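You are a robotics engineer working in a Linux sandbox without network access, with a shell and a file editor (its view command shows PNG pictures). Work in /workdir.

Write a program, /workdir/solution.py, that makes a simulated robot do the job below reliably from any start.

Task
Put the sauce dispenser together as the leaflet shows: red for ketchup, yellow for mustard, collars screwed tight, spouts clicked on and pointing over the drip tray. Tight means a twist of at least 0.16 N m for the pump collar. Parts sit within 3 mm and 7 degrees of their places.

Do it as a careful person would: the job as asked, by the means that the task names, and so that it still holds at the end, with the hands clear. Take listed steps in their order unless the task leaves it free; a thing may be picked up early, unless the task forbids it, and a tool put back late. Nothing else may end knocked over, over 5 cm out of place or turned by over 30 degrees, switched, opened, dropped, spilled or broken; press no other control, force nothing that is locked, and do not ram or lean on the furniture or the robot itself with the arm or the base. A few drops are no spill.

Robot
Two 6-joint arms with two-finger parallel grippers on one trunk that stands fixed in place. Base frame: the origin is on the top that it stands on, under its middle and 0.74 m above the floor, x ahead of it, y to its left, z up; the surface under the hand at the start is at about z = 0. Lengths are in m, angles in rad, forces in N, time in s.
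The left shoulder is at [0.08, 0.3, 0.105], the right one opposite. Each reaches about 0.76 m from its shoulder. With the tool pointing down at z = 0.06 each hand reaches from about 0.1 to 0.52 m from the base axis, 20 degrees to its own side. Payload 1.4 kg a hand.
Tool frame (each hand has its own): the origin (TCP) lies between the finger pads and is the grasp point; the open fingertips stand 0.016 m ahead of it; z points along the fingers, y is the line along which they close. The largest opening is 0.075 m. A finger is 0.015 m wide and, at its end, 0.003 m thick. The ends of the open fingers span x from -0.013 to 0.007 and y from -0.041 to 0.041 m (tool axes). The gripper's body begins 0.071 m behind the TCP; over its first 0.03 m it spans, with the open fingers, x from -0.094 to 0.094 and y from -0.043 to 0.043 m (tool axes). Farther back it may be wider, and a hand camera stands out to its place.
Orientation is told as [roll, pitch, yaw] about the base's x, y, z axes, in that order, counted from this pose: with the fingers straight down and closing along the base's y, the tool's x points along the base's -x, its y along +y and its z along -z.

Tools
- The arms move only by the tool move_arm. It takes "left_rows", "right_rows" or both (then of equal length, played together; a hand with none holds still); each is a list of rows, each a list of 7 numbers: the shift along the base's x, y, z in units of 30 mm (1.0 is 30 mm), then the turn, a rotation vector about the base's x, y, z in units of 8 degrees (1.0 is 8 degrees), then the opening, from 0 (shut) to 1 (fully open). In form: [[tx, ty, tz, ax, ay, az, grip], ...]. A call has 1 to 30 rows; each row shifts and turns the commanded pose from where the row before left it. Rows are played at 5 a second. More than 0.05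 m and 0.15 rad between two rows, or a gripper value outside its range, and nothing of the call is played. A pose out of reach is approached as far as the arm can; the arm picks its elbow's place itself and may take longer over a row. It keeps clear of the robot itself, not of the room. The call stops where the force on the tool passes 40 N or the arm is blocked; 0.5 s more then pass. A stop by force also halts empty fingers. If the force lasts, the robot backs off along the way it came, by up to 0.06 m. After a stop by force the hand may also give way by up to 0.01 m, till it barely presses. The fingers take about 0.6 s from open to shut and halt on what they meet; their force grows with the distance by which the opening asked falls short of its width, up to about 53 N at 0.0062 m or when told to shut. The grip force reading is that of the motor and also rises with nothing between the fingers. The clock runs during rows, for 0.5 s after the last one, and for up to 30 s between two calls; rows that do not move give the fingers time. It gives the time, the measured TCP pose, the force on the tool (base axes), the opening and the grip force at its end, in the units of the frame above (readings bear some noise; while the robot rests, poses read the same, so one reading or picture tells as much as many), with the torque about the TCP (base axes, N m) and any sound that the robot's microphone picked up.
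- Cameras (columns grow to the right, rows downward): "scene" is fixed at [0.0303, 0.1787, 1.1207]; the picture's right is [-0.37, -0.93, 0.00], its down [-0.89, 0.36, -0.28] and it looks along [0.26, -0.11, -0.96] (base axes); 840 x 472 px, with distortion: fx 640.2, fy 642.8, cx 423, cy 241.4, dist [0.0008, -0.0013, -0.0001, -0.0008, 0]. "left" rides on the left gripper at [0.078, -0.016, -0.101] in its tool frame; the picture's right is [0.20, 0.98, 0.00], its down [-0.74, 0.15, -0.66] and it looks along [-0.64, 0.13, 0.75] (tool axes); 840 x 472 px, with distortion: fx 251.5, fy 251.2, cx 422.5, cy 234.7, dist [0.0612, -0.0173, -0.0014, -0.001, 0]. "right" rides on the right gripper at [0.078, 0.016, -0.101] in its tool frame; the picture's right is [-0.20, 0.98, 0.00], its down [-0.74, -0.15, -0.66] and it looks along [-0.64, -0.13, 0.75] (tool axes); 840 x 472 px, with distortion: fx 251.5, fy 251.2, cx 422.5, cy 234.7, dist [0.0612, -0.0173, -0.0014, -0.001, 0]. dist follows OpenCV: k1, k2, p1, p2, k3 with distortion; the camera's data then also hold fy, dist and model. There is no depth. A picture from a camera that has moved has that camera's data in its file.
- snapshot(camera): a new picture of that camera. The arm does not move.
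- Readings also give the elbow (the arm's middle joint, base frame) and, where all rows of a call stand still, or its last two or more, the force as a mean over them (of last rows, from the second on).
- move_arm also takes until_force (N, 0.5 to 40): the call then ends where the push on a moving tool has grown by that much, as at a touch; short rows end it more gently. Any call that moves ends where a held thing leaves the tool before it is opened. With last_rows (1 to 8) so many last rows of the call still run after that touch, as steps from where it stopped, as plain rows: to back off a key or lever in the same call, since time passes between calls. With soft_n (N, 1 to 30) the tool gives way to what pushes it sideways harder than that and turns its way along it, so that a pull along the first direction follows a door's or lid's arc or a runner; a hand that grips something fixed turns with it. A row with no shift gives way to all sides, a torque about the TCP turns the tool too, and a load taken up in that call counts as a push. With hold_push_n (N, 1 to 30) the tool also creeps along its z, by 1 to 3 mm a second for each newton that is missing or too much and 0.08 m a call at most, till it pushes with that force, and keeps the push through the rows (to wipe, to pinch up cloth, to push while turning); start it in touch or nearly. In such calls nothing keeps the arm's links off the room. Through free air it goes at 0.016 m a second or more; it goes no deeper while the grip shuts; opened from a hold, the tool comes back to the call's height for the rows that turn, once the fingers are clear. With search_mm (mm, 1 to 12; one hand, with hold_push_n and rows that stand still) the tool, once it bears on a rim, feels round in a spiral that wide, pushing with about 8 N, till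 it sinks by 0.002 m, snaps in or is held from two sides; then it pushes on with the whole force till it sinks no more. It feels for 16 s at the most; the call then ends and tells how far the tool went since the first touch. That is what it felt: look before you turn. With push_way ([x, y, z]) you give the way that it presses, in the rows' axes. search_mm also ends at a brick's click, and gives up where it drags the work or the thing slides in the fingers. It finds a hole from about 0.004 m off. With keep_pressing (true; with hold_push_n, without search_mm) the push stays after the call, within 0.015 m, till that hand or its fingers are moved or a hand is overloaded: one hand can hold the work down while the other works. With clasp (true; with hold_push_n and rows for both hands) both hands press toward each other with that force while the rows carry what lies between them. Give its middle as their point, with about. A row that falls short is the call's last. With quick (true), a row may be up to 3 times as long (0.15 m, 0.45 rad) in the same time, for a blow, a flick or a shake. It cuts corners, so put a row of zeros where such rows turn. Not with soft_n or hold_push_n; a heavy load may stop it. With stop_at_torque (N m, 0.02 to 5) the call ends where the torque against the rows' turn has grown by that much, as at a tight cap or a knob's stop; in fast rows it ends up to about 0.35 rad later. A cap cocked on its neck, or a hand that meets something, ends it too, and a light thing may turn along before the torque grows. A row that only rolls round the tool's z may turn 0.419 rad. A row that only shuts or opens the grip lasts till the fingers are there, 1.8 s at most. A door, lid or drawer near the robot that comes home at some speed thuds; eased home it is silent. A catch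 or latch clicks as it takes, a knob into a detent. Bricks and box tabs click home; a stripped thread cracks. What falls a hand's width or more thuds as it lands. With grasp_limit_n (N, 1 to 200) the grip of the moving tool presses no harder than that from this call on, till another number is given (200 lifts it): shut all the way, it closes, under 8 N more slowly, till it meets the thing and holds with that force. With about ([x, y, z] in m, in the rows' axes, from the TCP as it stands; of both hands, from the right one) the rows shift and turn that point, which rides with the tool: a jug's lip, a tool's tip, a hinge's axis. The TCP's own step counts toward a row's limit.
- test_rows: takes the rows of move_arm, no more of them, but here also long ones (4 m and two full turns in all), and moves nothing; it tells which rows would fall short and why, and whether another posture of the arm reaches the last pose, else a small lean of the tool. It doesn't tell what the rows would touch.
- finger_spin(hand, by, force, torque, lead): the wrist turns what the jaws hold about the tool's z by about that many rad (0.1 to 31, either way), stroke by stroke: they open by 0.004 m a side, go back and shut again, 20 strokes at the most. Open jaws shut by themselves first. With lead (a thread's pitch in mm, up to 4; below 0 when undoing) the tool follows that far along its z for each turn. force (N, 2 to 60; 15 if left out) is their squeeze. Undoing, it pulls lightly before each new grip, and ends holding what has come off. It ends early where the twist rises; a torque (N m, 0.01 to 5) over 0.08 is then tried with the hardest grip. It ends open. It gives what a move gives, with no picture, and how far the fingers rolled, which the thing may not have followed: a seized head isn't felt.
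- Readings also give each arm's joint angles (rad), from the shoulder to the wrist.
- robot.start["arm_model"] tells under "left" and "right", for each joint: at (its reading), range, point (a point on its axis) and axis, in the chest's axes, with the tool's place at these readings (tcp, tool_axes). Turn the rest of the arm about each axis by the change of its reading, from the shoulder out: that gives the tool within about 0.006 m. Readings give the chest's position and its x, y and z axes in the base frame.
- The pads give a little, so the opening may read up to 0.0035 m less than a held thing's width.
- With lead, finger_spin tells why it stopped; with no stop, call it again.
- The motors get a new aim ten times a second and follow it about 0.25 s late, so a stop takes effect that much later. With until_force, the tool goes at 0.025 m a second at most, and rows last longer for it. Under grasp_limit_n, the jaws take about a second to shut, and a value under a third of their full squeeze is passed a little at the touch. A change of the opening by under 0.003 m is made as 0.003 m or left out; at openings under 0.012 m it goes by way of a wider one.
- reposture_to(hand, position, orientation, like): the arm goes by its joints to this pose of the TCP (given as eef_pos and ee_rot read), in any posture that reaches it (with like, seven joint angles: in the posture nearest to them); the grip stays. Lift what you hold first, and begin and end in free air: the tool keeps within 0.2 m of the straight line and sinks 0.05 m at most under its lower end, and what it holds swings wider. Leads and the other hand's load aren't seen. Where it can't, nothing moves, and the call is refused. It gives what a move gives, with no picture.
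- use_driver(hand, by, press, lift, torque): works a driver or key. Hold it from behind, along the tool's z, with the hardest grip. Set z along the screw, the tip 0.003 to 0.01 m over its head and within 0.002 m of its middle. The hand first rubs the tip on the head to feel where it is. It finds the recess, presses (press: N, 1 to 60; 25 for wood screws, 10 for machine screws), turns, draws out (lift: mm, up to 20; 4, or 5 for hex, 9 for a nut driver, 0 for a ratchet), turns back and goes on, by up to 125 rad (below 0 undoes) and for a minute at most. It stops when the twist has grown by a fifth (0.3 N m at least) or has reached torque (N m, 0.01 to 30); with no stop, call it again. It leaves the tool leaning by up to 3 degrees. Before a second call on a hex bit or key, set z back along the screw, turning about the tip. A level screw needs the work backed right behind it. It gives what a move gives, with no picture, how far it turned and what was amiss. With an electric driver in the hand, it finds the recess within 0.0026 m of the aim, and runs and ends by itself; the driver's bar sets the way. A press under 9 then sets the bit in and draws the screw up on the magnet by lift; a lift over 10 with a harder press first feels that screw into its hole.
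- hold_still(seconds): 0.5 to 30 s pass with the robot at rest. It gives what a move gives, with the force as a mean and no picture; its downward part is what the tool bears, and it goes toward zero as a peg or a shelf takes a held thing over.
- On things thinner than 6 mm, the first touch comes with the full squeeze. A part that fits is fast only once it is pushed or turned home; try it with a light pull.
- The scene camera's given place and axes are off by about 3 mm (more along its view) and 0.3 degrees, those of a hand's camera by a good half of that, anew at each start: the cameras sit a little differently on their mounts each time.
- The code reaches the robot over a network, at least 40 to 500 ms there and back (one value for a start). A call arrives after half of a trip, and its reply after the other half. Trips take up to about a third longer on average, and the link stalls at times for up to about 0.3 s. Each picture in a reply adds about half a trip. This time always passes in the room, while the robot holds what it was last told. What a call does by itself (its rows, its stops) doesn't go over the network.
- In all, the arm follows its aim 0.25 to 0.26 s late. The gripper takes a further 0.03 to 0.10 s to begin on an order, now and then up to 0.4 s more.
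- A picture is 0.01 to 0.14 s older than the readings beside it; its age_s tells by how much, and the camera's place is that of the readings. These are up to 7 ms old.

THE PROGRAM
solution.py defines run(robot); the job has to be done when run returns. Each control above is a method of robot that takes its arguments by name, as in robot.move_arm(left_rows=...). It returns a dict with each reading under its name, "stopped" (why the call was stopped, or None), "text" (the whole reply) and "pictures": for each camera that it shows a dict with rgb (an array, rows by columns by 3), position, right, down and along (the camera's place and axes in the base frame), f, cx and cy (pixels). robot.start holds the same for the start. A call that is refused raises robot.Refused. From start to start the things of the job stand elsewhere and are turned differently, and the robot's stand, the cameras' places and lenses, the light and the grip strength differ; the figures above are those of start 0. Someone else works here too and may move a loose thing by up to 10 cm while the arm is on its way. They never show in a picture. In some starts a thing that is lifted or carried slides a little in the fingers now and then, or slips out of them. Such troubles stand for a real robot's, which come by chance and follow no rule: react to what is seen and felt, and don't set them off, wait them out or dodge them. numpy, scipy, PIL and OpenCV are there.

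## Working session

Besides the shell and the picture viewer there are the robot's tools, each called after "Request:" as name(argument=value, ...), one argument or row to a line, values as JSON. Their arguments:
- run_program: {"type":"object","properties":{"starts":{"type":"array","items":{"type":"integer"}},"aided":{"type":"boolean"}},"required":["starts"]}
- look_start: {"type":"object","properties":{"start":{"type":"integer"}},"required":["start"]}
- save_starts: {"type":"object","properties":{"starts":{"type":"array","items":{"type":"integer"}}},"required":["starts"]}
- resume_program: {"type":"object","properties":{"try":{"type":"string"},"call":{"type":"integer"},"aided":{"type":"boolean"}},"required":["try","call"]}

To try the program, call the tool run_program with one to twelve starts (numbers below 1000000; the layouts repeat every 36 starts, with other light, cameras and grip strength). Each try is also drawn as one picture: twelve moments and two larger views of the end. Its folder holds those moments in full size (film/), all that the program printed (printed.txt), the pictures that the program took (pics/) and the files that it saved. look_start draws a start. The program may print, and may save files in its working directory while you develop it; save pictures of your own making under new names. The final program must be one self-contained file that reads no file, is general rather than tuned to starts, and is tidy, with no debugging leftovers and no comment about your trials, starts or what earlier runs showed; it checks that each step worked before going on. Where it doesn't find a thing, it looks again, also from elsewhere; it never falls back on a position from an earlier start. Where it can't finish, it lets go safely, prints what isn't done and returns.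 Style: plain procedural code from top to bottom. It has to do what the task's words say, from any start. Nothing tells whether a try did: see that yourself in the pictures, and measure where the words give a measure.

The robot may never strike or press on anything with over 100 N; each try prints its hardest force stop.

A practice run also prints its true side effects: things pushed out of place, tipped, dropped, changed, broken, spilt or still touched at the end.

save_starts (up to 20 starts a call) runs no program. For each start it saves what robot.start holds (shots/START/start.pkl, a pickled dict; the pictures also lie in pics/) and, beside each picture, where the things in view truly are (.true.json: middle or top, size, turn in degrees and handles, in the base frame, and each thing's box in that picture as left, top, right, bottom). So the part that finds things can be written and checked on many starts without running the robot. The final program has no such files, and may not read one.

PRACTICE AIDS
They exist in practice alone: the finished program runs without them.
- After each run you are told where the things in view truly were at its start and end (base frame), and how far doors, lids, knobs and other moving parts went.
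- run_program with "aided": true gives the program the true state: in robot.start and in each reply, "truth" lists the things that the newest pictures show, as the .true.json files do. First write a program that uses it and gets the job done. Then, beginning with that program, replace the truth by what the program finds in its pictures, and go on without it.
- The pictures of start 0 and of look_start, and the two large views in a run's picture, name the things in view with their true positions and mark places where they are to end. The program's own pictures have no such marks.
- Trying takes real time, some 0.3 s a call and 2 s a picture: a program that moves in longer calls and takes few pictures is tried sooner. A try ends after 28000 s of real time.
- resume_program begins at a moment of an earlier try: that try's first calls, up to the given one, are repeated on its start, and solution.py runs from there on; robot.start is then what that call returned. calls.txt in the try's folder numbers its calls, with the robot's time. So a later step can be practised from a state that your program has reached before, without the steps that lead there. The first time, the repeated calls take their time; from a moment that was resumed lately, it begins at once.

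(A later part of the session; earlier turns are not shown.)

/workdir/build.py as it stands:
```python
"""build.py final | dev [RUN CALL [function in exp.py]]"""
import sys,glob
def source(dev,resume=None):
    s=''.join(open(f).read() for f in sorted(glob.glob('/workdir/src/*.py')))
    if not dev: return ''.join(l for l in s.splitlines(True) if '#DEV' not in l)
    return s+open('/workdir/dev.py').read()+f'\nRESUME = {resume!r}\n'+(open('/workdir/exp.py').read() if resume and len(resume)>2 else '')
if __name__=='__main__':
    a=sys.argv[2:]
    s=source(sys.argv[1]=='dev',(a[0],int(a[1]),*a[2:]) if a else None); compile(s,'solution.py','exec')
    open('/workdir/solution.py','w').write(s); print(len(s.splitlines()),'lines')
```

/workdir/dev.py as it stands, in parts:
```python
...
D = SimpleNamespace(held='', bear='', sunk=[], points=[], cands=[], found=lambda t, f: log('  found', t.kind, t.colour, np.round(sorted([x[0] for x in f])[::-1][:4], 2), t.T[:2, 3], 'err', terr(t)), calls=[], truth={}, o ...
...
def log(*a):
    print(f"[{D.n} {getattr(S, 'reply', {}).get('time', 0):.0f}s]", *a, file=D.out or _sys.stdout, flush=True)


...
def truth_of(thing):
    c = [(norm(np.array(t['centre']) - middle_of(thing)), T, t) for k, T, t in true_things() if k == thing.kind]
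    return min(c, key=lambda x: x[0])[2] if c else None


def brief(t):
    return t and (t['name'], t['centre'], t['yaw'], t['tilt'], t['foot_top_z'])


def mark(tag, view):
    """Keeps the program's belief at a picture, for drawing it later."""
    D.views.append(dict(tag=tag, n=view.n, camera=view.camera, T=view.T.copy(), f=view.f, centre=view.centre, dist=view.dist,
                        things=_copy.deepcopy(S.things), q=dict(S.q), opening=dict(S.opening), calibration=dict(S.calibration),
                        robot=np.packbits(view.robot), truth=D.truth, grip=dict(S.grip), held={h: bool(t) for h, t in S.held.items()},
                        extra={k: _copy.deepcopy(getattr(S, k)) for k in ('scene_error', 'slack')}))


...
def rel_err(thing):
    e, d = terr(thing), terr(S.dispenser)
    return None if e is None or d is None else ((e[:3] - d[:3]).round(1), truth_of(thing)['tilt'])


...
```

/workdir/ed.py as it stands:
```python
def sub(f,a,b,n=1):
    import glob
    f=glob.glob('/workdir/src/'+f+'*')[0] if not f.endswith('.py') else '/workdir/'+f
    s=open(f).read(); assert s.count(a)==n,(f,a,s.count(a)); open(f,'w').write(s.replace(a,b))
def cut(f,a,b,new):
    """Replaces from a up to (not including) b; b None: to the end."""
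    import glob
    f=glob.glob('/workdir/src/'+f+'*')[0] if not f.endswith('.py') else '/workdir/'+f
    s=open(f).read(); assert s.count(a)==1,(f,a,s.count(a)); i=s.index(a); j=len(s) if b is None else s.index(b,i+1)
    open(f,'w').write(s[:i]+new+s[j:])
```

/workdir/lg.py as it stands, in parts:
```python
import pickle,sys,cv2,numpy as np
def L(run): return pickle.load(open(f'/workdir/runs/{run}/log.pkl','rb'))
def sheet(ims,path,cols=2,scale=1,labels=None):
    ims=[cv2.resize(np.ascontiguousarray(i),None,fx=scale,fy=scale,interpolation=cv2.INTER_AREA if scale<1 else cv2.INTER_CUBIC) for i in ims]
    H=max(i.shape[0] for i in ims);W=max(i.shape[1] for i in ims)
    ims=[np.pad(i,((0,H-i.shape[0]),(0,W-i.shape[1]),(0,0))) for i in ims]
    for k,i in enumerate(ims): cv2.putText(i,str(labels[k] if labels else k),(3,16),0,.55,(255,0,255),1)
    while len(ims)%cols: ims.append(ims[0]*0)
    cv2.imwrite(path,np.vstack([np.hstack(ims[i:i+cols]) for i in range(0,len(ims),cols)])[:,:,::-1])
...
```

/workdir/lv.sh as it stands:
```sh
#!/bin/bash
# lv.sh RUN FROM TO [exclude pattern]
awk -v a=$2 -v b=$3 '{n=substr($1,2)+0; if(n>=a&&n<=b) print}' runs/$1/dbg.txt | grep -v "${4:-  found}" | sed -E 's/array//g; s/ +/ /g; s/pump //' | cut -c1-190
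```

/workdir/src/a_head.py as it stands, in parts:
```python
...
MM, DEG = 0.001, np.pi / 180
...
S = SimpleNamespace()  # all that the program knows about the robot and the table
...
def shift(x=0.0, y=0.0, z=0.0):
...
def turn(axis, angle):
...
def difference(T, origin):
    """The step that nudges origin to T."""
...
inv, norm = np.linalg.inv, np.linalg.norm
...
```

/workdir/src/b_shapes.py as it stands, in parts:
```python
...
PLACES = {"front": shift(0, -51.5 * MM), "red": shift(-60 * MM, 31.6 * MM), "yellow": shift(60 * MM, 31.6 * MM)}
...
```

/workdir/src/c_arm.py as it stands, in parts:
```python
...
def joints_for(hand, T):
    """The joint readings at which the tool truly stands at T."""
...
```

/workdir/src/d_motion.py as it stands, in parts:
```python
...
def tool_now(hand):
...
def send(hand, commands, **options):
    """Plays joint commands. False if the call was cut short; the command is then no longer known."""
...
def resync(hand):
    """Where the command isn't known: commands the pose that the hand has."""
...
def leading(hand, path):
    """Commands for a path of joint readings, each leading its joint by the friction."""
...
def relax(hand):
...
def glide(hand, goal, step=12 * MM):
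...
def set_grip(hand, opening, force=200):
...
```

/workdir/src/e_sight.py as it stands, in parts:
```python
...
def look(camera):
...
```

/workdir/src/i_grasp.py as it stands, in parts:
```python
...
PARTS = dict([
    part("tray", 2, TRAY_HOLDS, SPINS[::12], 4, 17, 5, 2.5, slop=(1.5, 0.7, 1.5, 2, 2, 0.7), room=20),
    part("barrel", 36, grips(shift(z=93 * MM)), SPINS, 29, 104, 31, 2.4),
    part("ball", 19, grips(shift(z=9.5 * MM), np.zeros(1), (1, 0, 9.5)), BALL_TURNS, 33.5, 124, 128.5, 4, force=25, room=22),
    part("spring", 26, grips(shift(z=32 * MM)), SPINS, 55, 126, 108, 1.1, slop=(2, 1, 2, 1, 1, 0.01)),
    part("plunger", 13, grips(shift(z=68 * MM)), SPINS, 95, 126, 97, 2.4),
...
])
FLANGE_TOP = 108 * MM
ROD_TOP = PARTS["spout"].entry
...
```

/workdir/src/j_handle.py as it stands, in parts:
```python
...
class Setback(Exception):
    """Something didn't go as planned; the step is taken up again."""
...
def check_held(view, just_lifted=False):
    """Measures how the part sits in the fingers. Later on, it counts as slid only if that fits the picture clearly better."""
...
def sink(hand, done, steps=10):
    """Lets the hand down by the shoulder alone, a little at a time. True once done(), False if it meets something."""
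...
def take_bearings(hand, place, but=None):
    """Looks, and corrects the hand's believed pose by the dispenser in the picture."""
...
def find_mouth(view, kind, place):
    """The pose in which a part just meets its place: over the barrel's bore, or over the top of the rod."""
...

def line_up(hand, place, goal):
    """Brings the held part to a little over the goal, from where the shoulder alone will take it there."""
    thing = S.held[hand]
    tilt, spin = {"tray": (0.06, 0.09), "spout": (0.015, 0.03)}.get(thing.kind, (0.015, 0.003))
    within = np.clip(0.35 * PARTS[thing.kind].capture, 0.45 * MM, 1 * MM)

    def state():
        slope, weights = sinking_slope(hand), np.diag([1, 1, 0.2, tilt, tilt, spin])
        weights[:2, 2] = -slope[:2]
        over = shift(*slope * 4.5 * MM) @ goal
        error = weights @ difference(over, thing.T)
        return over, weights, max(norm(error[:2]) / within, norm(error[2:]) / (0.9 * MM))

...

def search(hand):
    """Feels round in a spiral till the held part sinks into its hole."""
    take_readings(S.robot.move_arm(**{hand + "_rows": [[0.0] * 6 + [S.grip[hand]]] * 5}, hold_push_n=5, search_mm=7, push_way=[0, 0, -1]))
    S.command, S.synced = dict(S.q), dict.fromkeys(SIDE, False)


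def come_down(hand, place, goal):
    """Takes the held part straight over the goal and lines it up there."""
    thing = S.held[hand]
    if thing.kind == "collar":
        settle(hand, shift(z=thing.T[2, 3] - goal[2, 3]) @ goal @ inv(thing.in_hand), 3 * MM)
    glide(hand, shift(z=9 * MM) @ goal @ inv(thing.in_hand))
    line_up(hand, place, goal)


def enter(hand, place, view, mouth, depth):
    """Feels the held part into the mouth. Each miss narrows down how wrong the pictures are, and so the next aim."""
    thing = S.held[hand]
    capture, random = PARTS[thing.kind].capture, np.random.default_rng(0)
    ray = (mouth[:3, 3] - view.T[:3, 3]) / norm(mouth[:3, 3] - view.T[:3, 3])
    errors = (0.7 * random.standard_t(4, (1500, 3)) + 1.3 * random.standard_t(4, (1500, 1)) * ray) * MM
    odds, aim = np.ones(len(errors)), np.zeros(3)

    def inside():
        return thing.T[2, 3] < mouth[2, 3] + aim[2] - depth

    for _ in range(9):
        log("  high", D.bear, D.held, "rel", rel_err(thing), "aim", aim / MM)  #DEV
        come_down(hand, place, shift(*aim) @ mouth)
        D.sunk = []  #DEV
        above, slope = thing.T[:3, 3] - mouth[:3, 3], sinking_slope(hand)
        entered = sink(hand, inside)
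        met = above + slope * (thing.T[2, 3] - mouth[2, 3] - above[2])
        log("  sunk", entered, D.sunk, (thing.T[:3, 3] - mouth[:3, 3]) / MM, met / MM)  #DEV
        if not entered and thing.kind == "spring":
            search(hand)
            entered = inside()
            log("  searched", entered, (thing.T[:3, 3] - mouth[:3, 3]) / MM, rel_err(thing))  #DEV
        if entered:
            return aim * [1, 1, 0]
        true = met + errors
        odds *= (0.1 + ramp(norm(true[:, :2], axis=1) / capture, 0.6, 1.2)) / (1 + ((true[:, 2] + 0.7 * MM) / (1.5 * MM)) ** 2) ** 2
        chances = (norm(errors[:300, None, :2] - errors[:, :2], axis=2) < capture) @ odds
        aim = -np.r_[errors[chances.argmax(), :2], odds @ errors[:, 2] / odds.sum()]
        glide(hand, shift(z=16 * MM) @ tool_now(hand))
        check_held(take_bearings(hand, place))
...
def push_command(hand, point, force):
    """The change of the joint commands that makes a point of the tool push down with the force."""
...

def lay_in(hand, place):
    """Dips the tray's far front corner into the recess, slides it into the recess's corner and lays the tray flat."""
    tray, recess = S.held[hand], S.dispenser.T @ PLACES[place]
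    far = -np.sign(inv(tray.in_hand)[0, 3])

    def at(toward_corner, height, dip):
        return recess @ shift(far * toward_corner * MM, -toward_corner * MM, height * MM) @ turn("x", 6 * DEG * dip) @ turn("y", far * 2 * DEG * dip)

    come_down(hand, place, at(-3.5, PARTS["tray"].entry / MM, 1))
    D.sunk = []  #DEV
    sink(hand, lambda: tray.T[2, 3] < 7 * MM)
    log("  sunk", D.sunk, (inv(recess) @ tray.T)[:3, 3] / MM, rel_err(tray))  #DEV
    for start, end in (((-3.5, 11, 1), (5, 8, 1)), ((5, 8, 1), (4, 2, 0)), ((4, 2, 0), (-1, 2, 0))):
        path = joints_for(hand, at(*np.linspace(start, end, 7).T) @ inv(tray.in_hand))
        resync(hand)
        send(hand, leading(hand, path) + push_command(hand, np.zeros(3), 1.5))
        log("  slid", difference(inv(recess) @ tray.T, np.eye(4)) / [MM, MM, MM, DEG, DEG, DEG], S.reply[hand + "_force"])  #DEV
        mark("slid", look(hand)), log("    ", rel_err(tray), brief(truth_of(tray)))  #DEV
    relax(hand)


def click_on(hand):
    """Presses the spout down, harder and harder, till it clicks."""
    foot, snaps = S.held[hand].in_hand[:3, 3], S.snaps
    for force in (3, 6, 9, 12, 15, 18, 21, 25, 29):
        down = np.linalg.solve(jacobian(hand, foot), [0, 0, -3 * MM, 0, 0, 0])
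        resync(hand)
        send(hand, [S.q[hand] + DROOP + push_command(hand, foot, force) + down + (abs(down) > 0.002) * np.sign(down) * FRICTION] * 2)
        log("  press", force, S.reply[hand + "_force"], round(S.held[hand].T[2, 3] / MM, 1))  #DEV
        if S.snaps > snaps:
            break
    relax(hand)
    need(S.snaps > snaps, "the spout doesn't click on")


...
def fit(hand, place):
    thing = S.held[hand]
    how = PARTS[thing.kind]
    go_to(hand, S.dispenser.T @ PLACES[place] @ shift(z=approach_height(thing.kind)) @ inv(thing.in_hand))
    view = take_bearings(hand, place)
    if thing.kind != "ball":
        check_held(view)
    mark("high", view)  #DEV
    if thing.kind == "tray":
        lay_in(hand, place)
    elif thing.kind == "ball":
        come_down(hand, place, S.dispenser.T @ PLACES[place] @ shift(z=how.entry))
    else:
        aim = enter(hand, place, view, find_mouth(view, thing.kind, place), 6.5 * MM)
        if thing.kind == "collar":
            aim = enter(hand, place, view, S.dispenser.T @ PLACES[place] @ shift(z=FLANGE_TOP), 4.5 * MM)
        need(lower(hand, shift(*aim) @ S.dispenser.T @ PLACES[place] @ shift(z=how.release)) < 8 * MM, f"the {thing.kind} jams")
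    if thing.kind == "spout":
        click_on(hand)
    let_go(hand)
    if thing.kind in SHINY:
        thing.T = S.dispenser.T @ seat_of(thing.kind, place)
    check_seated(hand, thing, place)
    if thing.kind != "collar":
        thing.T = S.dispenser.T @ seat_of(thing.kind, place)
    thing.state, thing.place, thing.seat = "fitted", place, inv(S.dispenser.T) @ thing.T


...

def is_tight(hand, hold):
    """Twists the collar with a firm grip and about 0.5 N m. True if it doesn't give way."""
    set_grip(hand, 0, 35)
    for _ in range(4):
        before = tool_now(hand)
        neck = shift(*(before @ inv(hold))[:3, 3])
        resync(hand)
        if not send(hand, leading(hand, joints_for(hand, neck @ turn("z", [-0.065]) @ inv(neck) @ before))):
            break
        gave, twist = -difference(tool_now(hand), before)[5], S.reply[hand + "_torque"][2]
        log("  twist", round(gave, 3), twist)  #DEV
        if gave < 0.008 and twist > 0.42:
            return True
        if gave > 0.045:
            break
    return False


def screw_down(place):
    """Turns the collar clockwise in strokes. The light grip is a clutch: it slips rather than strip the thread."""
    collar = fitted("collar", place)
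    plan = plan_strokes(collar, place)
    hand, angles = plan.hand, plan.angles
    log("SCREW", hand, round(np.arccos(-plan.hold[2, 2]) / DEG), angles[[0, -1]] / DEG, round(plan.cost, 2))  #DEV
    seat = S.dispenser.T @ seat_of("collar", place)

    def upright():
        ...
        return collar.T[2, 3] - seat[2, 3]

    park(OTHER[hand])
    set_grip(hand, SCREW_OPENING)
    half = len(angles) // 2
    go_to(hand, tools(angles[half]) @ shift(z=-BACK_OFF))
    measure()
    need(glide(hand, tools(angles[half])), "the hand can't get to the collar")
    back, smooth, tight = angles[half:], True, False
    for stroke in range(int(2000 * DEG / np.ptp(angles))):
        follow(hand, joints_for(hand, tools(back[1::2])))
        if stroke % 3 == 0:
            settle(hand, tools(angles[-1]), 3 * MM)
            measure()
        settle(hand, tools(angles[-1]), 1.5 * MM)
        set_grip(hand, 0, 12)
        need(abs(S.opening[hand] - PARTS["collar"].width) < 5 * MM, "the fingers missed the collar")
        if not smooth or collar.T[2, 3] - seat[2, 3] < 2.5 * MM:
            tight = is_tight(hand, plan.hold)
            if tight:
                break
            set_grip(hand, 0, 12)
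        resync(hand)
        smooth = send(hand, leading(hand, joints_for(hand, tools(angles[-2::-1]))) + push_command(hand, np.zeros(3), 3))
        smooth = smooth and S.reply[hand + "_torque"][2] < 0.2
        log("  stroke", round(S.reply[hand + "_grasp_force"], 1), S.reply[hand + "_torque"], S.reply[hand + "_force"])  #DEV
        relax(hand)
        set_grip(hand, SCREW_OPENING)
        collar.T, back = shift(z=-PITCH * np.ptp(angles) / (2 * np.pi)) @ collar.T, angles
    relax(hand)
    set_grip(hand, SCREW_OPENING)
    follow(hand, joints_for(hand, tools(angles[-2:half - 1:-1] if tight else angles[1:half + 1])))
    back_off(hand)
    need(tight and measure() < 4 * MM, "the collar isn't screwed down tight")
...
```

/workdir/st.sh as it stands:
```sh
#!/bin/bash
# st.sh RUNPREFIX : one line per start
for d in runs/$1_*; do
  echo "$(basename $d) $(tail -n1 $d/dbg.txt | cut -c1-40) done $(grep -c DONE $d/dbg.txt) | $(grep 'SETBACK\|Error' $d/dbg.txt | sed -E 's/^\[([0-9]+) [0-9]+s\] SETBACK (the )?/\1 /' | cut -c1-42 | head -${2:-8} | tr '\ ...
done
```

```bash
cd /workdir && for s in 1 5 6 8 9 10 21; do echo "== $s"; awk '/DONE tray/{exit} {print}' runs/022_start$s/dbg.txt | grep -E "sunk|slid |seated|lined|^\[[0-9]+ [0-9]+s\]      " | sed -E 's/array//g; s/ +/ /g' | cut -c1-170 | tail -9; done
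```

```text
== 1
[72 114s] lined 2 5 0.6 bear 0.59 [-3.263 0.75 1.696 0.577 0.138 -0.109] held 0.69 0.76 [-0.237 0.297 -0.081 0.15 0.082 0.014] rel (([-0.7, -1.7, 1.7]), 8)
[79 121s] sunk [46.8, 42.5, 42.4, 37.8, 37.7, 37.0] [-3.18 4.593 12.038] (([-1. , 0.3, -7.8]), 8)
[80 123s] slid [ 1.856 -0.829 9.948 6.772 1.753 0.401] [-4.0, 7.3, -0.6]
[81 123s] (([ 0.2, -1.3, 0.8]), 9) ('drip tray', [0.208, -0.103, 0.021], 4.0, 9, [0.004, 0.039])
[82 126s] slid [ 1.455 -1.709 5.553 0.37 -0.36 0.054] [1.0, -5.7, 4.6]
[83 126s] (([-0.5, -2.8, 0.6]), 2) ('drip tray', [0.208, -0.101, 0.017], 4.0, 2, [0.004, 0.029])
[84 128s] slid [-0.623 -3.482 4.369 -1.102 0.067 -0.211] [2.8, -5.4, 4.3]
[85 128s] (([-1.7, -2.4, 1.8]), 1) ('drip tray', [0.207, -0.103, 0.015], 3.0, 1, [0.004, 0.027])
[89 132s] seated 0.78 [ 0.172 -0.212 -0.18 -0.143 -0.489 0.471] bear 0.66 [-2.809 -1.236 1.832 0.15 0.22 -0.31 ] ('drip tray', [0.207, -0.102, 0.015], 4.0, 0, [0.004, 0.0
== 5
[109 141s] lined 7 32 1.8 bear 0.78 [-2.001 -3.409 -0.675 -0.219 0.018 -0.128] held 0.67 0.70 [ 0.118 -0.113 -0.186 0.406 0.333 0.13 ] rel (([-0.7, -0.1, 1.1]), 3)
[117 148s] sunk [52.0, 50.4, 47.0, 44.2, 42.4, 42.3, 41.9] [-3.799 3.654 14.679] (([ -1.9, 1.6, -11.1]), 3)
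[118 150s] slid [2.31 0.972 9.371 7.052 1.884 0.235] [0.1, 3.0, 3.8]
[119 150s] (([-1.8, -0.6, 0. ]), 5) ('drip tray', [0.325, 0.012, 0.021], 92.0, 5, [0.007, 0.035])
[120 153s] slid [ 0.795 -2.181 4.205 0.803 0.89 0.287] [-4.3, 2.0, 2.0]
[121 153s] (([-0.6, 1.3, 0.2]), 1) ('drip tray', [0.322, 0.012, 0.016], 91.0, 1, [0.004, 0.028])
[122 155s] slid [-0.285 -1.773 4.052 0.286 0.439 0.06 ] [-2.2, -2.5, 8.6]
[123 155s] (([-0.6, 1.5, -0.3]), 1) ('drip tray', [0.322, 0.013, 0.016], 91.0, 1, [0.004, 0.029])
[127 159s] seated 0.9 [-1.265 -0.585 -0.158 0.479 -0.708 -0.008] bear 0.79 [-1.662 -3.311 -0.49 -0.404 0.181 0.052] ('drip tray', [0.322, 0.013, 0.015], 91.0, 0, [0.004, 
== 6
[71 106s] lined 1 4 1.1 bear 0.77 [-3.024 -0.644 -0.762 0.045 -0.044 -0.34 ] held 0.80 0.86 [ 0.04 -0.063 0.668 -1.046 1.781 -0.105] rel (([ 1.2, -1.1, -3.6]), 7)
[79 113s] sunk [56.3, 52.5, 49.8, 46.6, 44.7, 43.7, 43.0] [6.644 0.822 6.908] (([ -3.4, 2.4, -21.9]), 7)
[80 115s] slid [-2.452 -0.63 2.274 6.404 -2.553 -0.421] [-3.8, -3.6, -1.4]
[81 115s] (([ 1. , -1.4, -5.5]), 7) ('drip tray', [0.242, 0.103, 0.02], -174.0, 7, [0.006, 0.035])
[82 118s] slid [-1.332 -2.018 0.355 0.346 -0.509 -0.361] [-2.9, 1.6, -1.3]
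[83 118s] (([-0.6, -0.6, -5.5]), 2) ('drip tray', [0.242, 0.102, 0.018], -174.0, 2, [0.004, 0.033])
[84 120s] slid [-1.159 -1.08 2.444 -0.248 0.573 -0.287] [0.9, 0.0, -1.9]
[85 120s] (([ 0. , -0.6, -5.3]), 3) ('drip tray', [0.241, 0.101, 0.02], -174.0, 3, [0.004, 0.035])
[89 124s] seated 0.73 [ 0.001 -0.699 -1.251 0.534 -0.46 0.345] bear 0.71 [-3.257 -0.214 -0.379 -0.139 0.18 -0.595] ('drip tray', [0.242, 0.101, 0.015], -173.0, 0, [0.004,
== 8
[81 121s] lined 2 6 0.8 bear 0.76 [-0.508 0.89 0.257 0.099 -0.055 -0.083] held 0.68 0.67 [ 0.05 0.046 -0.187 -0.126 0.08 -0.029] rel (([-0.4, 0.8, 1.5]), 6)
[87 127s] sunk [44.8, 40.2, 39.3, 38.9, 37.5] [ 0.916 4.36 11.891] (([ 0.9, 1.2, -10.9]), 6)
[88 129s] slid [-1.219 -1.397 8.498 6.496 -2.403 -0.604] [-3.3, -0.8, 5.5]
[89 129s] (([0.1, 1.1, 0.7]), 7) ('drip tray', [0.293, 0.108, 0.02], 176.0, 7, [0.004, 0.037])
[90 132s] slid [-0.768 -0.422 3.714 0.891 -0.753 -0.403] [-1.2, 2.3, 4.8]
[91 132s] (([-0.7, 0.3, 1.2]), 1) ('drip tray', [0.293, 0.107, 0.015], 176.0, 1, [0.004, 0.027])
[92 134s] slid [-0.517 -0.442 3.466 -0.293 0.166 -0.394] [1.7, 1.6, 7.1]
[93 134s] (([-1.5, 0.2, 0.9]), 0) ('drip tray', [0.293, 0.107, 0.015], 176.0, 0, [0.004, 0.026])
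[97 138s] seated 0.9 [-0.402 0.436 -0.116 -0.14 0.305 -0.491] bear 0.76 [ 0.037 0.065 0.813 0.25 -0.248 -0.125] ('drip tray', [0.293, 0.107, 0.015], 176.0, 0, [0.004, 0.0
== 9
[73 149s] lined 1 3 0.9 bear 0.72 [ 0.359 0.66 0.027 0.641 -0.14 0.163] held 0.71 0.71 [-0.105 0.034 0.204 -0.403 -0.104 -0.126] rel (([ 2.2, 0.8, -4.1]), 7)
[82 163s] sunk [55.8, 52.0, 51.8, 47.8, 47.4, 43.5, 43.3, 42.9] [-4.45 5.022 10.274] (([ 0.8, 2.3, -16.6]), 7)
[83 166s] slid [ 2.808 -0.606 5.243 6.833 2.261 0.118] [-4.9, 4.5, -1.6]
[84 166s] (([ 2.7, 1.7, -5. ]), 7) ('drip tray', [0.357, 0.003, 0.022], 14.0, 7, [0.005, 0.04])
[85 169s] slid [ 2.597 -1.944 0.369 0.295 0.541 -0.121] [3.0, -4.4, 3.2]
[86 169s] (([ 3.1, 0.6, -5.7]), 2) ('drip tray', [0.356, 0.004, 0.018], 13.0, 2, [0.004, 0.032])
[87 172s] slid [ 0.511 -2.566 0.217 -0.698 -0.003 -0.03 ] [4.9, -2.7, 3.5]
[88 172s] (([ 0.9, -1.5, -5.7]), 2) ('drip tray', [0.356, 0.005, 0.018], 14.0, 2, [0.004, 0.032])
[92 178s] seated 0.9 [ 0.783 -0.248 -0.76 -0.495 -0.325 -0.047] bear 0.73 [ 0.332 -0.521 0.408 0.315 -0.089 0.19 ] ('drip tray', [0.356, 0.005, 0.015], 14.0, 0, [0.004, 0
== 10
[67 119s] lined 1 1 0.6 bear 0.76 [-0.948 -0.102 -0.495 0.137 -0.087 -0.08 ] held 0.73 0.77 [-0.999 -0.045 -6.146 -0.017 -0.74 0.367] rel (([ 0.2, -1.6, -4.4]), 6)
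[74 128s] sunk [49.7, 47.2, 46.6, 41.8, 41.6, 38.1] [7.237 2.077 4.726] (([ -4.5, 0.2, -21.1]), 6)
[75 130s] slid [-6.049 -2.786 7.513 6.319 -1.937 0.001] [-4.3, 0.9, -0.2]
[76 130s] (([ 1.2, -2.1, -5.3]), 7) ('drip tray', [0.307, 0.108, 0.025], -178.0, 7, [0.011, 0.039])
[77 133s] slid [-3.944 -2.855 5.615 0.828 -0.154 -0.086] [-0.6, 2.3, 3.7]
[78 133s] (([ 0.5, -2.4, -5.2]), 2) ('drip tray', [0.305, 0.107, 0.023], -178.0, 2, [0.011, 0.034])
[79 136s] slid [-2.402 -0.879 6.347 0.141 0.977 -0.264] [4.9, -0.5, 5.3]
[80 136s] (([ 1. , -2.8, -3.4]), 1) ('drip tray', [0.303, 0.105, 0.022], -178.0, 1, [0.011, 0.034])
[84 140s] seated 0.8 [-0.487 0.838 1.792 -0.567 -0.947 0.249] bear 0.73 [-1.682 -0.683 -0.243 0.177 -0.073 -0.32 ] ('drip tray', [0.303, 0.104, 0.019], -178.0, 9, [0.004,
== 21
[73 112s] lined 2 6 0.8 bear 0.80 [-0.739 -2.825 -0.821 -0.287 -0.174 -0.14 ] held 0.85 0.75 [ 0.008 0.055 -0.007 1.886 -0.56 0.166] rel (([ 0.1, -2. , -5.6]), 4)
[78 117s] sunk [52.3, 48.6, 45.8, 41.6] [-7.348 1.103 4.66 ] (([ -3.2, 2.9, -23.2]), 4)
[79 119s] slid [ 3.045 -2.033 4.777 6.285 2.227 0.265] [1.4, 0.4, 1.1]
[80 119s] (([-1. , -2.6, -5. ]), 5) ('drip tray', [0.263, 0.067, 0.022], 89.0, 5, [0.008, 0.036])
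[81 122s] slid [ 1.275 -3.226 -0.854 0.459 0.495 0.367] [-2.5, 2.2, -1.1]
[82 122s] (([-1.5, -0.6, -5.6]), 1) ('drip tray', [0.264, 0.067, 0.017], 89.0, 1, [0.004, 0.031])
[83 124s] slid [-0.62 -0.374 1.206 -0.431 -0.49 0.353] [-0.5, -1.2, -3.1]
[84 124s] (([-1.6, -0.5, -5.4]), 2) ('drip tray', [0.267, 0.069, 0.019], 89.0, 2, [0.004, 0.034])
[88 128s] seated 0.87 [ 0.268 -0.16 0.353 0.777 0.042 0.21 ] bear 0.80 [-1.57 -2.435 -0.193 -0.485 0.177 -0.251] ('drip tray', [0.266, 0.069, 0.015], 89.0, 0, [0.004, 0.0
```

```bash
cd /workdir && cat > e.py <<'EOF'
from ed import *
cut('j','def is_tight(hand, hold):','def screw_down',
'''def is_tight(hand, hold, idle):
    """Twists the collar with the full grip. True if it resists well beyond the idle torque of a free stroke."""
    set_grip(hand, 0)
    for _ in range(5):
        before = tool_now(hand)
        neck = shift(*(before @ inv(hold))[:3, 3])
        resync(hand)
        if not send(hand, leading(hand, joints_for(hand, neck @ turn("z", [-0.055]) @ inv(neck) @ before))):
            break
        gave, twist = -difference(tool_now(hand), before)[5], S.reply[hand + "_torque"][2]
        log("  twist", round(gave, 3), twist, idle)  #DEV
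        if twist > max(idle, 0.1) + 0.3:
            return True
        if gave > 0.04 and twist < idle + 0.1:
            break
    return False


''')
sub('j','back, smooth, tight = angles[half:], True, False','back, smooth, tight, idle = angles[half:], True, False, []')
sub('j','tight = is_tight(hand, plan.hold)','tight = is_tight(hand, plan.hold, np.median(idle or 0.1))')
sub('j','''        smooth = smooth and S.reply[hand + "_torque"][2] < 0.2
''','''        idle.append(S.reply[hand + "_torque"][2])
        smooth = smooth and idle[-1] < 0.2
''')
# collar second stage
sub('i','FLANGE_TOP = 108 * MM','BARREL_MOUTH = 110 * MM  # the height of the collar\'s foot where its bore meets the barrel')
sub('j','def line_up(hand, place, goal):','def line_up(hand, place, goal, capture):')
sub('j','np.clip(0.35 * PARTS[thing.kind].capture, 0.45 * MM, 1 * MM)','np.clip(0.35 * capture, 0.45 * MM, 1 * MM)')
sub('j','def come_down(hand, place, goal):','def come_down(hand, place, goal, capture):')
sub('j','    line_up(hand, place, goal)\n','    line_up(hand, place, goal, capture)\n')
sub('j','def enter(hand, place, view, mouth, depth):','def enter(hand, place, view, mouth, depth, capture):')
sub('j','''    capture, random = PARTS[thing.kind].capture, np.random.default_rng(0)
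''','''    random = np.random.default_rng(0)
''')
sub('j','come_down(hand, place, shift(*aim) @ mouth)','come_down(hand, place, shift(*aim) @ mouth, capture)')
sub('j','''        if not entered and thing.kind == "spring":
            search(hand)
            entered = inside()
''','''        if not entered and capture < 1.2 * MM:
            search(hand, 7 if thing.kind == "spring" else 4)
            entered = inside() and norm(thing.T[:2, 3] - mouth[:2, 3]) < 9 * MM
''')
sub('j','def search(hand):','def search(hand, width):')
sub('j','hold_push_n=5, search_mm=7, push_way','hold_push_n=5, search_mm=width, push_way')
cut('j','def lay_in(hand, place):','def click_on',
'''def lay_in(hand, place):
    """Dips the tray's far front corner into the recess, slides it into the recess's corner and lays the tray flat."""
    tray, recess = S.held[hand], S.dispenser.T @ PLACES[place]
    far = -np.sign(inv(tray.in_hand)[0, 3])

    def at(toward_corner, height, dip):
        return recess @ shift(far * toward_corner * MM, -toward_corner * MM, height * MM) @ turn("x", 6 * DEG * dip) @ turn("y", far * 2 * DEG * dip)

    for _ in range(4):
        come_down(hand, place, at(-5, PARTS["tray"].entry / MM, 1), PARTS["tray"].capture)
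        D.sunk = []  #DEV
        sink(hand, lambda: tray.T[2, 3] < 2 * MM)
        log("  sunk", D.sunk, (inv(recess) @ tray.T)[:3, 3] / MM, rel_err(tray))  #DEV
        touch = tray.T[2, 3] / MM
        stations = np.array([(-5, touch, 1), (6, touch - 3, 1), (4, touch - 9, 0), (-1, touch - 9, 0)])
        for start, end in zip(stations, stations[1:]):
            path = joints_for(hand, at(*np.linspace(start, end, 7).T) @ inv(tray.in_hand))
            resync(hand)
            send(hand, leading(hand, path) + push_command(hand, np.zeros(3), 1.5))
            log("  slid", difference(inv(recess) @ tray.T, np.eye(4)) / [MM, MM, MM, DEG, DEG, DEG], S.reply[hand + "_force"])  #DEV
        relax(hand)
        mark("slid", look(hand)), log("    ", round(touch - tray.T[2, 3] / MM, 1), rel_err(tray), brief(truth_of(tray)))  #DEV
        if tray.T[2, 3] / MM < touch - 4:
            return
        glide(hand, shift(z=20 * MM) @ tool_now(hand))
        check_held(take_bearings(hand, place))
    raise Setback("the tray won't go into its recess")


''')
sub('j','come_down(hand, place, S.dispenser.T @ PLACES[place] @ shift(z=how.entry))','come_down(hand, place, S.dispenser.T @ PLACES[place] @ shift(z=how.entry), how.capture)')
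sub('j','find_mouth(view, thing.kind, place), 6.5 * MM)','find_mouth(view, thing.kind, place), 6.5 * MM, how.capture)')
sub('j','shift(z=FLANGE_TOP), 4.5 * MM)','shift(z=BARREL_MOUTH), 5 * MM, 0.8 * MM)')
EOF
python3 e.py && python3 build.py dev; cat cp.py show.py; grep -n "spring" runs/022_start{1,6,8,21,9,10}/dbg.txt | grep -c SETBACK; for s in 1 6 8 21 9 10; do grep -E "searched" -A1 runs/022_start$s/dbg.txt | grep -v "^--" | sed -E 's/array//g; s/ +/ /g' | cut -c1-120 | head -6; done
```

```text
2203 lines
from show import *
def at(run,n=None,upto=None):
    """State at checkpoint n (last if None), with readings of call upto."""
    lg=logof(run); pts=lg['points']; p=pts[-1] if n is None else [p for p in pts if p[0]==n][0]
    vars(S).update(p[2]); set_room(np.unpackbits(p[2]['room']).reshape(MAP_SIZE)>0)
    calls=[c for c in lg['calls'] if isinstance(c[2],dict)]
    n0=first_n(run); take_readings([c for c in calls[:(upto or p[0])-n0+1] if 'left_ee_rot' in c[2]][-1][2]); S.robot=None
    return lg,p[1]
def first_n(run):
    lg=logof(run); calls=[c for c in lg['calls'] if isinstance(c[2],dict)]
    for i,c in enumerate(calls):
        if c[0]=='snapshot': return list(c[2]['pictures'].values())[0]['rgb']-i
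def roomimg(sc=4):
    h=(S.room==0).sum(2); im=cv2.applyColorMap((h*7).astype(np.uint8),cv2.COLORMAP_JET)[:,:,::-1].copy(); im[h==0]=255
    im=cv2.resize(im[::-1,::-1],None,fx=sc,fy=sc,interpolation=0)
    px=lambda p:(int((0.9-p[1])/CELL*sc-sc/2),int((1.0-p[0])/CELL*sc-sc/2))
    for t in S.things:
        cv2.polylines(im,[cv2.convexHull(np.array([px(p) for p in apply(t.T,POINTS[t.kind])]))],True,(0,0,0),1)
    for hd in SIDE:
        c,r=arm_balls(hd,S.q[hd],hand_balls(hd,S.opening[hd]))
        for a,b in zip(c,r): cv2.circle(im,px(a),int(b/CELL*sc),(255,0,255),1)
    return im
def trace(run,hand,a,b):
    lg=logof(run); calls=[c for c in lg['calls'] if isinstance(c[2],dict)]; n0=first_n(run); q0=None
    for n in range(a,b+1):
        c=calls[n-n0]
        if hand+'_ee_rot' not in c[2]: print(n,c[0]); continue
        q=solve_joints(hand,read_pose(c[2],hand))
        print(n,c[0][:4],((q-q0)*1e3).round(0) if q0 is not None else q,np.round(np.multiply(c[2][hand+'_eef_pos'],1e3),1),c[2][hand+'_force'],c[2][hand+'_torque'],c[2]['stopped'] or ''); q0=q
"""show.py RUN [-s scale] [-c cols] [-z x0,y0,x1,y1] [-r] idx...   (no idx: list)"""
import sys,pickle,glob,argparse
import build
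from lg import sheet
exec(compile(build.source(True),'sol','exec'))
def logof(run): return pickle.load(open(f'/workdir/runs/{run}/log.pkl','rb'))
import functools,os
@functools.lru_cache(None)
def files_of(run):
    fs=sorted((f for f in glob.glob(f'/workdir/runs/{run}/pics/*.png') if int(os.path.basename(f).split('_')[0])>0),key=lambda f:int(os.path.basename(f).split('_')[0]))
    ns=[p['rgb'] for c in logof(run)['calls'][1:] if isinstance(c[2],dict) for p in (c[2].get('pictures') or {}).values()]
    return dict(zip(ns[::-1],fs[::-1]))
def rgb_of(run,n,cam): return cv2.imread(files_of(run)[n] if n else f'/workdir/runs/{run}/pics/000_{cam}.png')[:,:,::-1].copy()
class RS:
    def __init__(s,start): s.start=start
def restore(run,lg,m):
    begin(RS(lg.get('first') or lg['calls'][0][2]))
    S.missing=[]; D.truth=m['truth']
    S.things,S.q,S.opening,S.calibration=m['things'],dict(m['q']),m['opening'],m['calibration']
    vars(S).update(m.get('extra',{}))
    S.dispenser=next((t for t in S.things if t.kind=='dispenser'),None)
    rgb=rgb_of(run,m['n'],m['camera'])
    v=SimpleNamespace(camera=m['camera'],T=m['T'],f=m['f'],centre=m['centre'],dist=m['dist'],rgb=rgb,tones=None,n=m['n'],image=cv2.GaussianBlur(rgb.astype(np.float32),(0,0),.6))
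    v.q=S.q.get(m['camera']); v.robot=np.unpackbits(m['robot']).reshape(rgb.shape[:2])>0 if 'robot' in m else robot_mask(v)
    return v
def overlay(v,sc=1,robot=True,dots=True,gain=1.0):
    im=cv2.resize(np.clip(v.rgb*gain,0,255).astype(np.uint8),None,fx=sc,fy=sc,interpolation=cv2.INTER_CUBIC)
    if robot:
        cs,_=cv2.findContours(cv2.resize(v.robot.astype(np.uint8),None,fx=sc,fy=sc,interpolation=0),cv2.RETR_LIST,cv2.CHAIN_APPROX_NONE); cv2.drawContours(im,cs,-1,(255,0,255),1)
    for t in S.things if dots else []:
        e=edge_terms(v,t,t.T[:3,3],2)
        if e:
            for u in e.pixels: cv2.circle(im,tuple(np.round((u+.5)*sc-.5).astype(int)),0 if sc<2.5 else 1,(0,255,0) if t.state!='held' else (0,255,255),-1)
    return im
def crop(run,n,kind,size=520,gain=1.3,dots=True,k=1.1,v=None,t=None):
    if v is None:
        lg=logof(run); m=[m for m in lg['views'] if m['n']==n][-1]; v=restore(run,lg,m)
    if t is None: t=min((t for t in S.things if t.kind==kind),key=lambda t:norm(middle_of(t)-apply(v.T,np.array([0,0,.13]))))
    p=middle_of(t); d=(p-v.T[:3,3])@v.T[:3,2]; u=project(v,p); sc=size/2/(RADIUS[t.kind]/d*v.f[0]*k)
    im=cv2.warpAffine(np.clip(v.rgb*float(gain),0,255).astype(np.uint8),np.array([[sc,0,size/2-sc*u[0]],[0,sc,size/2-sc*u[1]]]),(size,size),flags=cv2.INTER_CUBIC)
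    for t in S.things if dots else []:
        e=edge_terms(v,t,t.T[:3,3],2)
        for w in e.pixels if e else []: cv2.circle(im,tuple(np.round((w-u)*sc+size/2).astype(int)),1,(0,255,0),-1)
    return im
if __name__=='__main__':
    ap=argparse.ArgumentParser();ap.add_argument('run');ap.add_argument('idx',nargs='*',type=int);ap.add_argument('-s',type=float,default=1);ap.add_argument('-c',type=int,default=2)
    ap.add_argument('-z');ap.add_argument('-r',action='store_true');ap.add_argument('-p',action='store_true');ap.add_argument('-g',type=float,default=1.0);a=ap.parse_args()
    lg=logof(a.run)
    if not a.idx: print(' '.join(f"{m['n']}:{m['tag']}" for m in lg['views'])); sys.exit()
    ims=[];labels=[]
    for n in a.idx:
        m=[m for m in lg['views'] if m['n']==n][-1]
        im=overlay(restore(a.run,lg,m),a.s,a.r,not a.p,a.g)
        if a.z: x0,y0,x1,y1=[int(int(x)*a.s) for x in a.z.split(',')]; im=im[y0:y1,x0:x1]
        ims.append(im);labels.append(f"{n} {m['tag']}")
    sheet(ims,'/workdir/v/a.png',a.c,1,labels)
1
[276 366s] searched True [ 1.389 -0.883 -23.853] (([ 1.8, -1.8, -28.9]), 1)
[276 366s] lowered [ 1.389 -0.883 -5.853] [-1.3, -1.3, 4.6]
[330 446s] searched False [ 4.935 -4.122 0.134] (([ 1.7, -1.1, -2.9]), 1)
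[333 448s] high bear 0.75 [ 0.413 -0.576 -1.332 0.084 0.331 0.35 ] held 0.68 0.70 [-0.128 -0.135 -0.018 -0.029 0.007 -0.
[313 406s] searched False [ 1.866 -1.372 1.487] (([ 0.3, 0.8, -0.6]), 1)
[316 408s] high bear 0.72 [ 0.885 -2.398 -2.612 -0.376 -0.398 -0.578] held 0.79 0.81 [-0.592 0.461 0.569 0.064 0.047 0.0
[364 478s] searched False [2.986 2.599 0.083] (([ 2.1, 0.5, -2.9]), 1)
[367 480s] slid? 0.55 0.74 [ 1.292 1.53 -0.472 0.098 -0.092 -0.004]
[381 504s] searched True [ -0.865 1.595 -21.017] (([ 1.3, 3.7, -27. ]), 0)
[381 504s] lowered [ 0.195 2.812 -3.017] [0.1, -0.9, 3.0]
[283 366s] searched True [ 0.641 -2.967 -23.618] (([ 1.3, -2.8, -30.7]), 1)
[283 366s] lowered [ 0.641 -2.967 -5.618] [4.2, -2.6, 7.0]
[247 375s] searched True [ 3.618 0.704 -28.611] (([ 5.8, -0.5, -35.6]), 0)
[247 375s] lowered [ 3.618 0.704 -10.611] [-0.4, -0.6, 3.5]
[283 429s] searched True [ 7.655 12.029 -20.677] (([ -8.1, -12.9, -21.7]), 0)
[283 429s] lowered [ 7.655 12.029 -2.677] [0.4, 0.6, 1.2]
```

```bash
cd /workdir && ./st.sh 022; ./lv.sh 022_start9 215 300 | tail -32
```

```text
022_start1 [831 1210s] cpu 47 rss 471 done 13 | 286 spring is no longer where it was;
022_start10 [558 868s] cpu 38 rss 467 done 8 | 347 plunger isn't in its place;365 fingers missed the plunger;397 plunger is nowhere to be seen;428 plunger is nowhere to be seen;461 plunger is nowhere to be seen;492 plunger is nowhere to be seen;523 plunger is nowhere to be seen;556 plunger is nowhere to be seen;
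022_start2 [253 349s] cpu 27 rss 464 done 0 | 62 no free way for the arm;64 no free way for the arm;92 no free way for the arm;116 no free way for the arm;143 no free way for the arm;173 no free way for the arm;197 no free way for the arm;228 no free way for the arm;
022_start21 [970 1422s] cpu 43 rss 469 done 13 | 305 hand can't get to the plunger;598 no free way for the arm;
022_start5 [243 288s] cpu 29 rss 469 done 4 | 235 no hand can reach the ball;236 no hand can reach the ball;237 no hand can reach the ball;238 no hand can reach the ball;239 no hand can reach the ball;240 no hand can reach the ball;241 no hand can reach the ball;242 no hand can reach the ball;
022_start6 [1846 2853s] cpu 48 rss 467 done 13 | 617 collar isn't screwed down tight;835 collar isn't screwed down tight;1071 collar isn't screwed down tight;1301 collar isn't screwed down tight;1526 collar isn't screwed down tight;1593 collar is no longer where it was;
022_start8 [1053 1460s] cpu 48 rss 470 done 13 | 148 barrel slipped out of the fingers;
022_start9 [2052 4076s] cpu 53 rss 466 done 9 | 500 collar won't go into its place;670 collar won't go into its place;929 collar isn't screwed down tight;1145 collar isn't screwed down tight;1371 collar isn't screwed down tight;1605 collar isn't screwed down tight;1828 collar isn't screwed down tight;2051 collar isn't screwed down tight;
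[221 386s] lined 1 1 0.3 bear 0.73 [-0.246 0.693 -0.417 0.304 -0.05 0.472] held 0.83 0.82 [ 0.064 -0.113 -0.041 0.063 0.034 0. ] rel (([-2.2, -0.2, 1.8]), 25)
[224 390s] mouth 0.78 bear 0.83 [-0.648 0.762 0.207 0.086 0.198 0.241]
[224 390s] DONE ball yellow
[225 390s] PICK spring left 1.16 tilt 24 24 at [0.363 0.222] to [0.28 0.071 0.108] 
[230 404s] loose spring 0.56 0.83 [-1.86 -0.309 0. ] err [ 1.1 -1.3 0. ]
[233 408s] loose spring 0.49 0.49 [-0.472 -0.715 0. ] err [ 0.7 -2. 0. ]
[235 412s] miss [ 0.402 -0.354 0.9 ]
[238 416s] lifted 24.8 held 0.46 0.80 [ 0.325 -0.772 -0.28 -0.154 0.029 0. ] err [ 2. -1.3 -0.7]
[240 421s] high bear 0.81 [-0.443 -0.585 0.202 -0.029 -0.447 0.165] held 0.72 0.73 [ 0.556 -0.625 -0.853 -0.065 -0.005 0.001] rel (([ 1.5, 0.3, -0.3]), 1) aim [0. 0. 0.]
[253 438s] lined 3 6 1.0 bear 0.81 [-0.2 -0.087 0.17 -0.051 -0.354 0.253] held 0.72 0.73 [ 0.556 -0.625 -0.853 -0.065 -0.005 0.001] rel (([ 1.6, 0.2, -0.4]), 1)
[258 446s] sunk True [166.3, 163.3, 160.4, 157.5] [ 0.095 -0.468 -7.515] [ 0.803 -0.955 -7.515]
[259 448s] lowered [-1.753 0.394 -1.731] [0.1, 0.3, -0.6]
[262 452s] mouth 0.83 bear 0.78 [-0.087 -0.315 -0.054 -0.103 -0.491 0.237]
[262 452s] DONE spring red
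[263 452s] PICK spring left 1.84 tilt 24 24 at [0.506 0.018] to [0.396 0.1 0.108] 
[266 459s] loose spring 0.6 0.8 [-0.166 0.278 0. ] err [ 1.8 -0.7 0. ]
[271 466s] loose spring 0.6 0.67 [-1.046 -0.665 0. ] err [ 0.8 -1.4 0. ]
[276 474s] miss [ 0.763 -0.053 1.127]
[279 478s] slid? 0.69 0.75 [-0.263 -0.174 0.276 -0.007 -0.006 -0. ]
[279 478s] lifted 25.1 held 0.41 0.69 [ 0.959 -0.536 -0.392 -0.087 -0.079 -0.001] err [ 1.7 -0.9 -0.6]
[281 483s] high bear 0.85 [ 0.848 -0.219 -0.562 0.179 0.292 0.18 ] held 0.73 0.82 [ 0.311 -0.296 -0.247 -0.033 -0.016 -0. ] rel (([-0.8, 0.1, -0.1]), 1) aim [0. 0. 0.]
[286 489s] lined 1 1 0.9 bear 0.81 [ 0.449 -0.33 -0.459 0.239 0.312 0.279] held 0.73 0.82 [ 0.311 -0.296 -0.247 -0.033 -0.016 -0. ] rel (([-0.8, 0.5, -0.2]), 2)
[290 496s] sunk True [161.5, 158.9, 154.0] [ -0.307 -0.914 -10.532] [ 0.671 -0.439 -10.532]
[291 498s] lowered [-2.017 0.936 -2.127] [1.5, -1.4, 0.4]
[294 502s] mouth 0.84 bear 0.81 [-0.335 -0.162 -0.276 -0.061 -0.156 0.11 ]
[294 502s] DONE spring yellow
[295 502s] PICK plunger right 1.35 tilt 35 35 at [ 0.452 -0.177] to [0.28 0.071 0.097] 
[300 514s] loose plunger 0.65 0.95 [-2.823 -2.558 0. ] err [-0.9 -2.9 0. ]
```

```bash
cd /workdir && ./lv.sh 022_start2 0 120 | tail -24; python3 why.py 022_start5 - ball
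```

```text
[49 79s] SURVEY [] missing []
[50 79s] PICK tray left 2.08 tilt 0 0 at [0.328 0.671] to [0.223 0.336 0.005] 
[54 92s] loose tray 0.53 0.76 [-5.638 5.987 0. ] err [-3.4 6.9 1.3 0.2]
[58 96s] loose tray 0.56 0.75 [ 1.531 -1.065 -0. ] err [-1.8 5.9 1.3 -0. ]
[59 98s] miss [1.344 0.312 0.014]
[62 100s] lifted 1.9 held 0.45 0.76 [ 0.067 -0.436 -0.93 1.583 0.753 -0.078] err [-1.7 6. 0.9 0.4]
[62 100s] SETBACK no free way for the arm
[64 110s] SETBACK no free way for the arm
[79 136s] PICK tray left 2.41 tilt 0 0 at [0.247 0.021] to [0.223 0.336 0.005] 
[83 144s] loose tray 0.52 0.78 [-2.767 -3.933 0. ] err [-2. -1.4 1.3 -0.3]
[86 146s] loose tray 0.53 0.73 [ 0.011 -1.009 0. ] err [-2. -2.4 1.3 0.4]
[89 150s] miss [-0.371 -0.053 0.965]
[92 153s] lifted 1.9 held 0.64 0.82 [ 0.141 0.501 -0.15 -1.676 0.328 -0.245] err [-1.5 -0. 1.7 0.6]
[92 153s] SETBACK no free way for the arm
[103 166s] set down [32.0, 29.1, 29.1, 29.0] [0.199 0.001 0.004]
[106 169s] PICK tray left 2.46 tilt 0 0 at [0.198 0.001] to [0.223 0.336 0.005] 
[109 172s] loose tray 0.69 0.81 [ 1.474 -0.455 0. ] err [-3.3 -3.2 1.3 0.3]
[112 175s] loose tray 0.68 0.82 [1.527 0.751 0. ] err [-1.8 -2.4 1.3 0.3]
[113 176s] miss [0.308 0.949 0.407]
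[116 179s] slid? 0.79 0.85 [ 0.055 -0.138 0.108 -0.179 0.039 0.062]
[116 179s] lifted 1.9 held 0.56 0.79 [-0.41 -1.107 -5.59 -1.921 -0.124 -0.119] err [-1.2 -2. -3.4 0.7]
[116 179s] SETBACK no free way for the arm
[119 186s] slid? 0.47 0.69 [ 0.001 0.423 -5.897 0.654 -0.136 0.232]
[119 186s] slid? 0.69 0.77 [ 0.021 0.163 -0.062 0.413 -0.023 0.097]
[0.527 0.049]
left tilt 35 q [-0.4  0.8  1.2  0.6 -0.4 -0.6] gap -5.0 [0. 7.] [('dispenser[0.37 0.02]', 37, 0), ('table', 12, 3)]
left tilt 45 q [-0.4  0.7  1.5  0.3 -0.5 -0.6] gap -7.0 [ 2. -5.] [('collar[0.42 0.2 ]', 36, -2), ('dispenser[0.37 0.02]', 24, 3)]
left tilt 45 q [-0.3  0.8  1.3  0.6 -0.7 -0.9] gap -17.0 [-16.  -7.] [('room', -1, -17), ('table', 12, 3)]
right tilt 45 q [0.5 0.9 1.1 0.5 0.5 0.6] gap -7.0 [-7. -5.] [('dispenser[0.37 0.02]', 36, -2), ('room', -1, 3)]
right tilt 35 q [0.6 1.  0.8 0.8 0.4 0.7] gap -7.0 [ -9. -10.] [('room', -1, -7), ('dispenser[0.37 0.02]', 36, 0)]
right tilt 45 q [0.5 1.  0.8 0.8 0.7 0.9] gap -28.0 [-25. -18.] [('room', -1, -28), ('table', 12, 3)]
```

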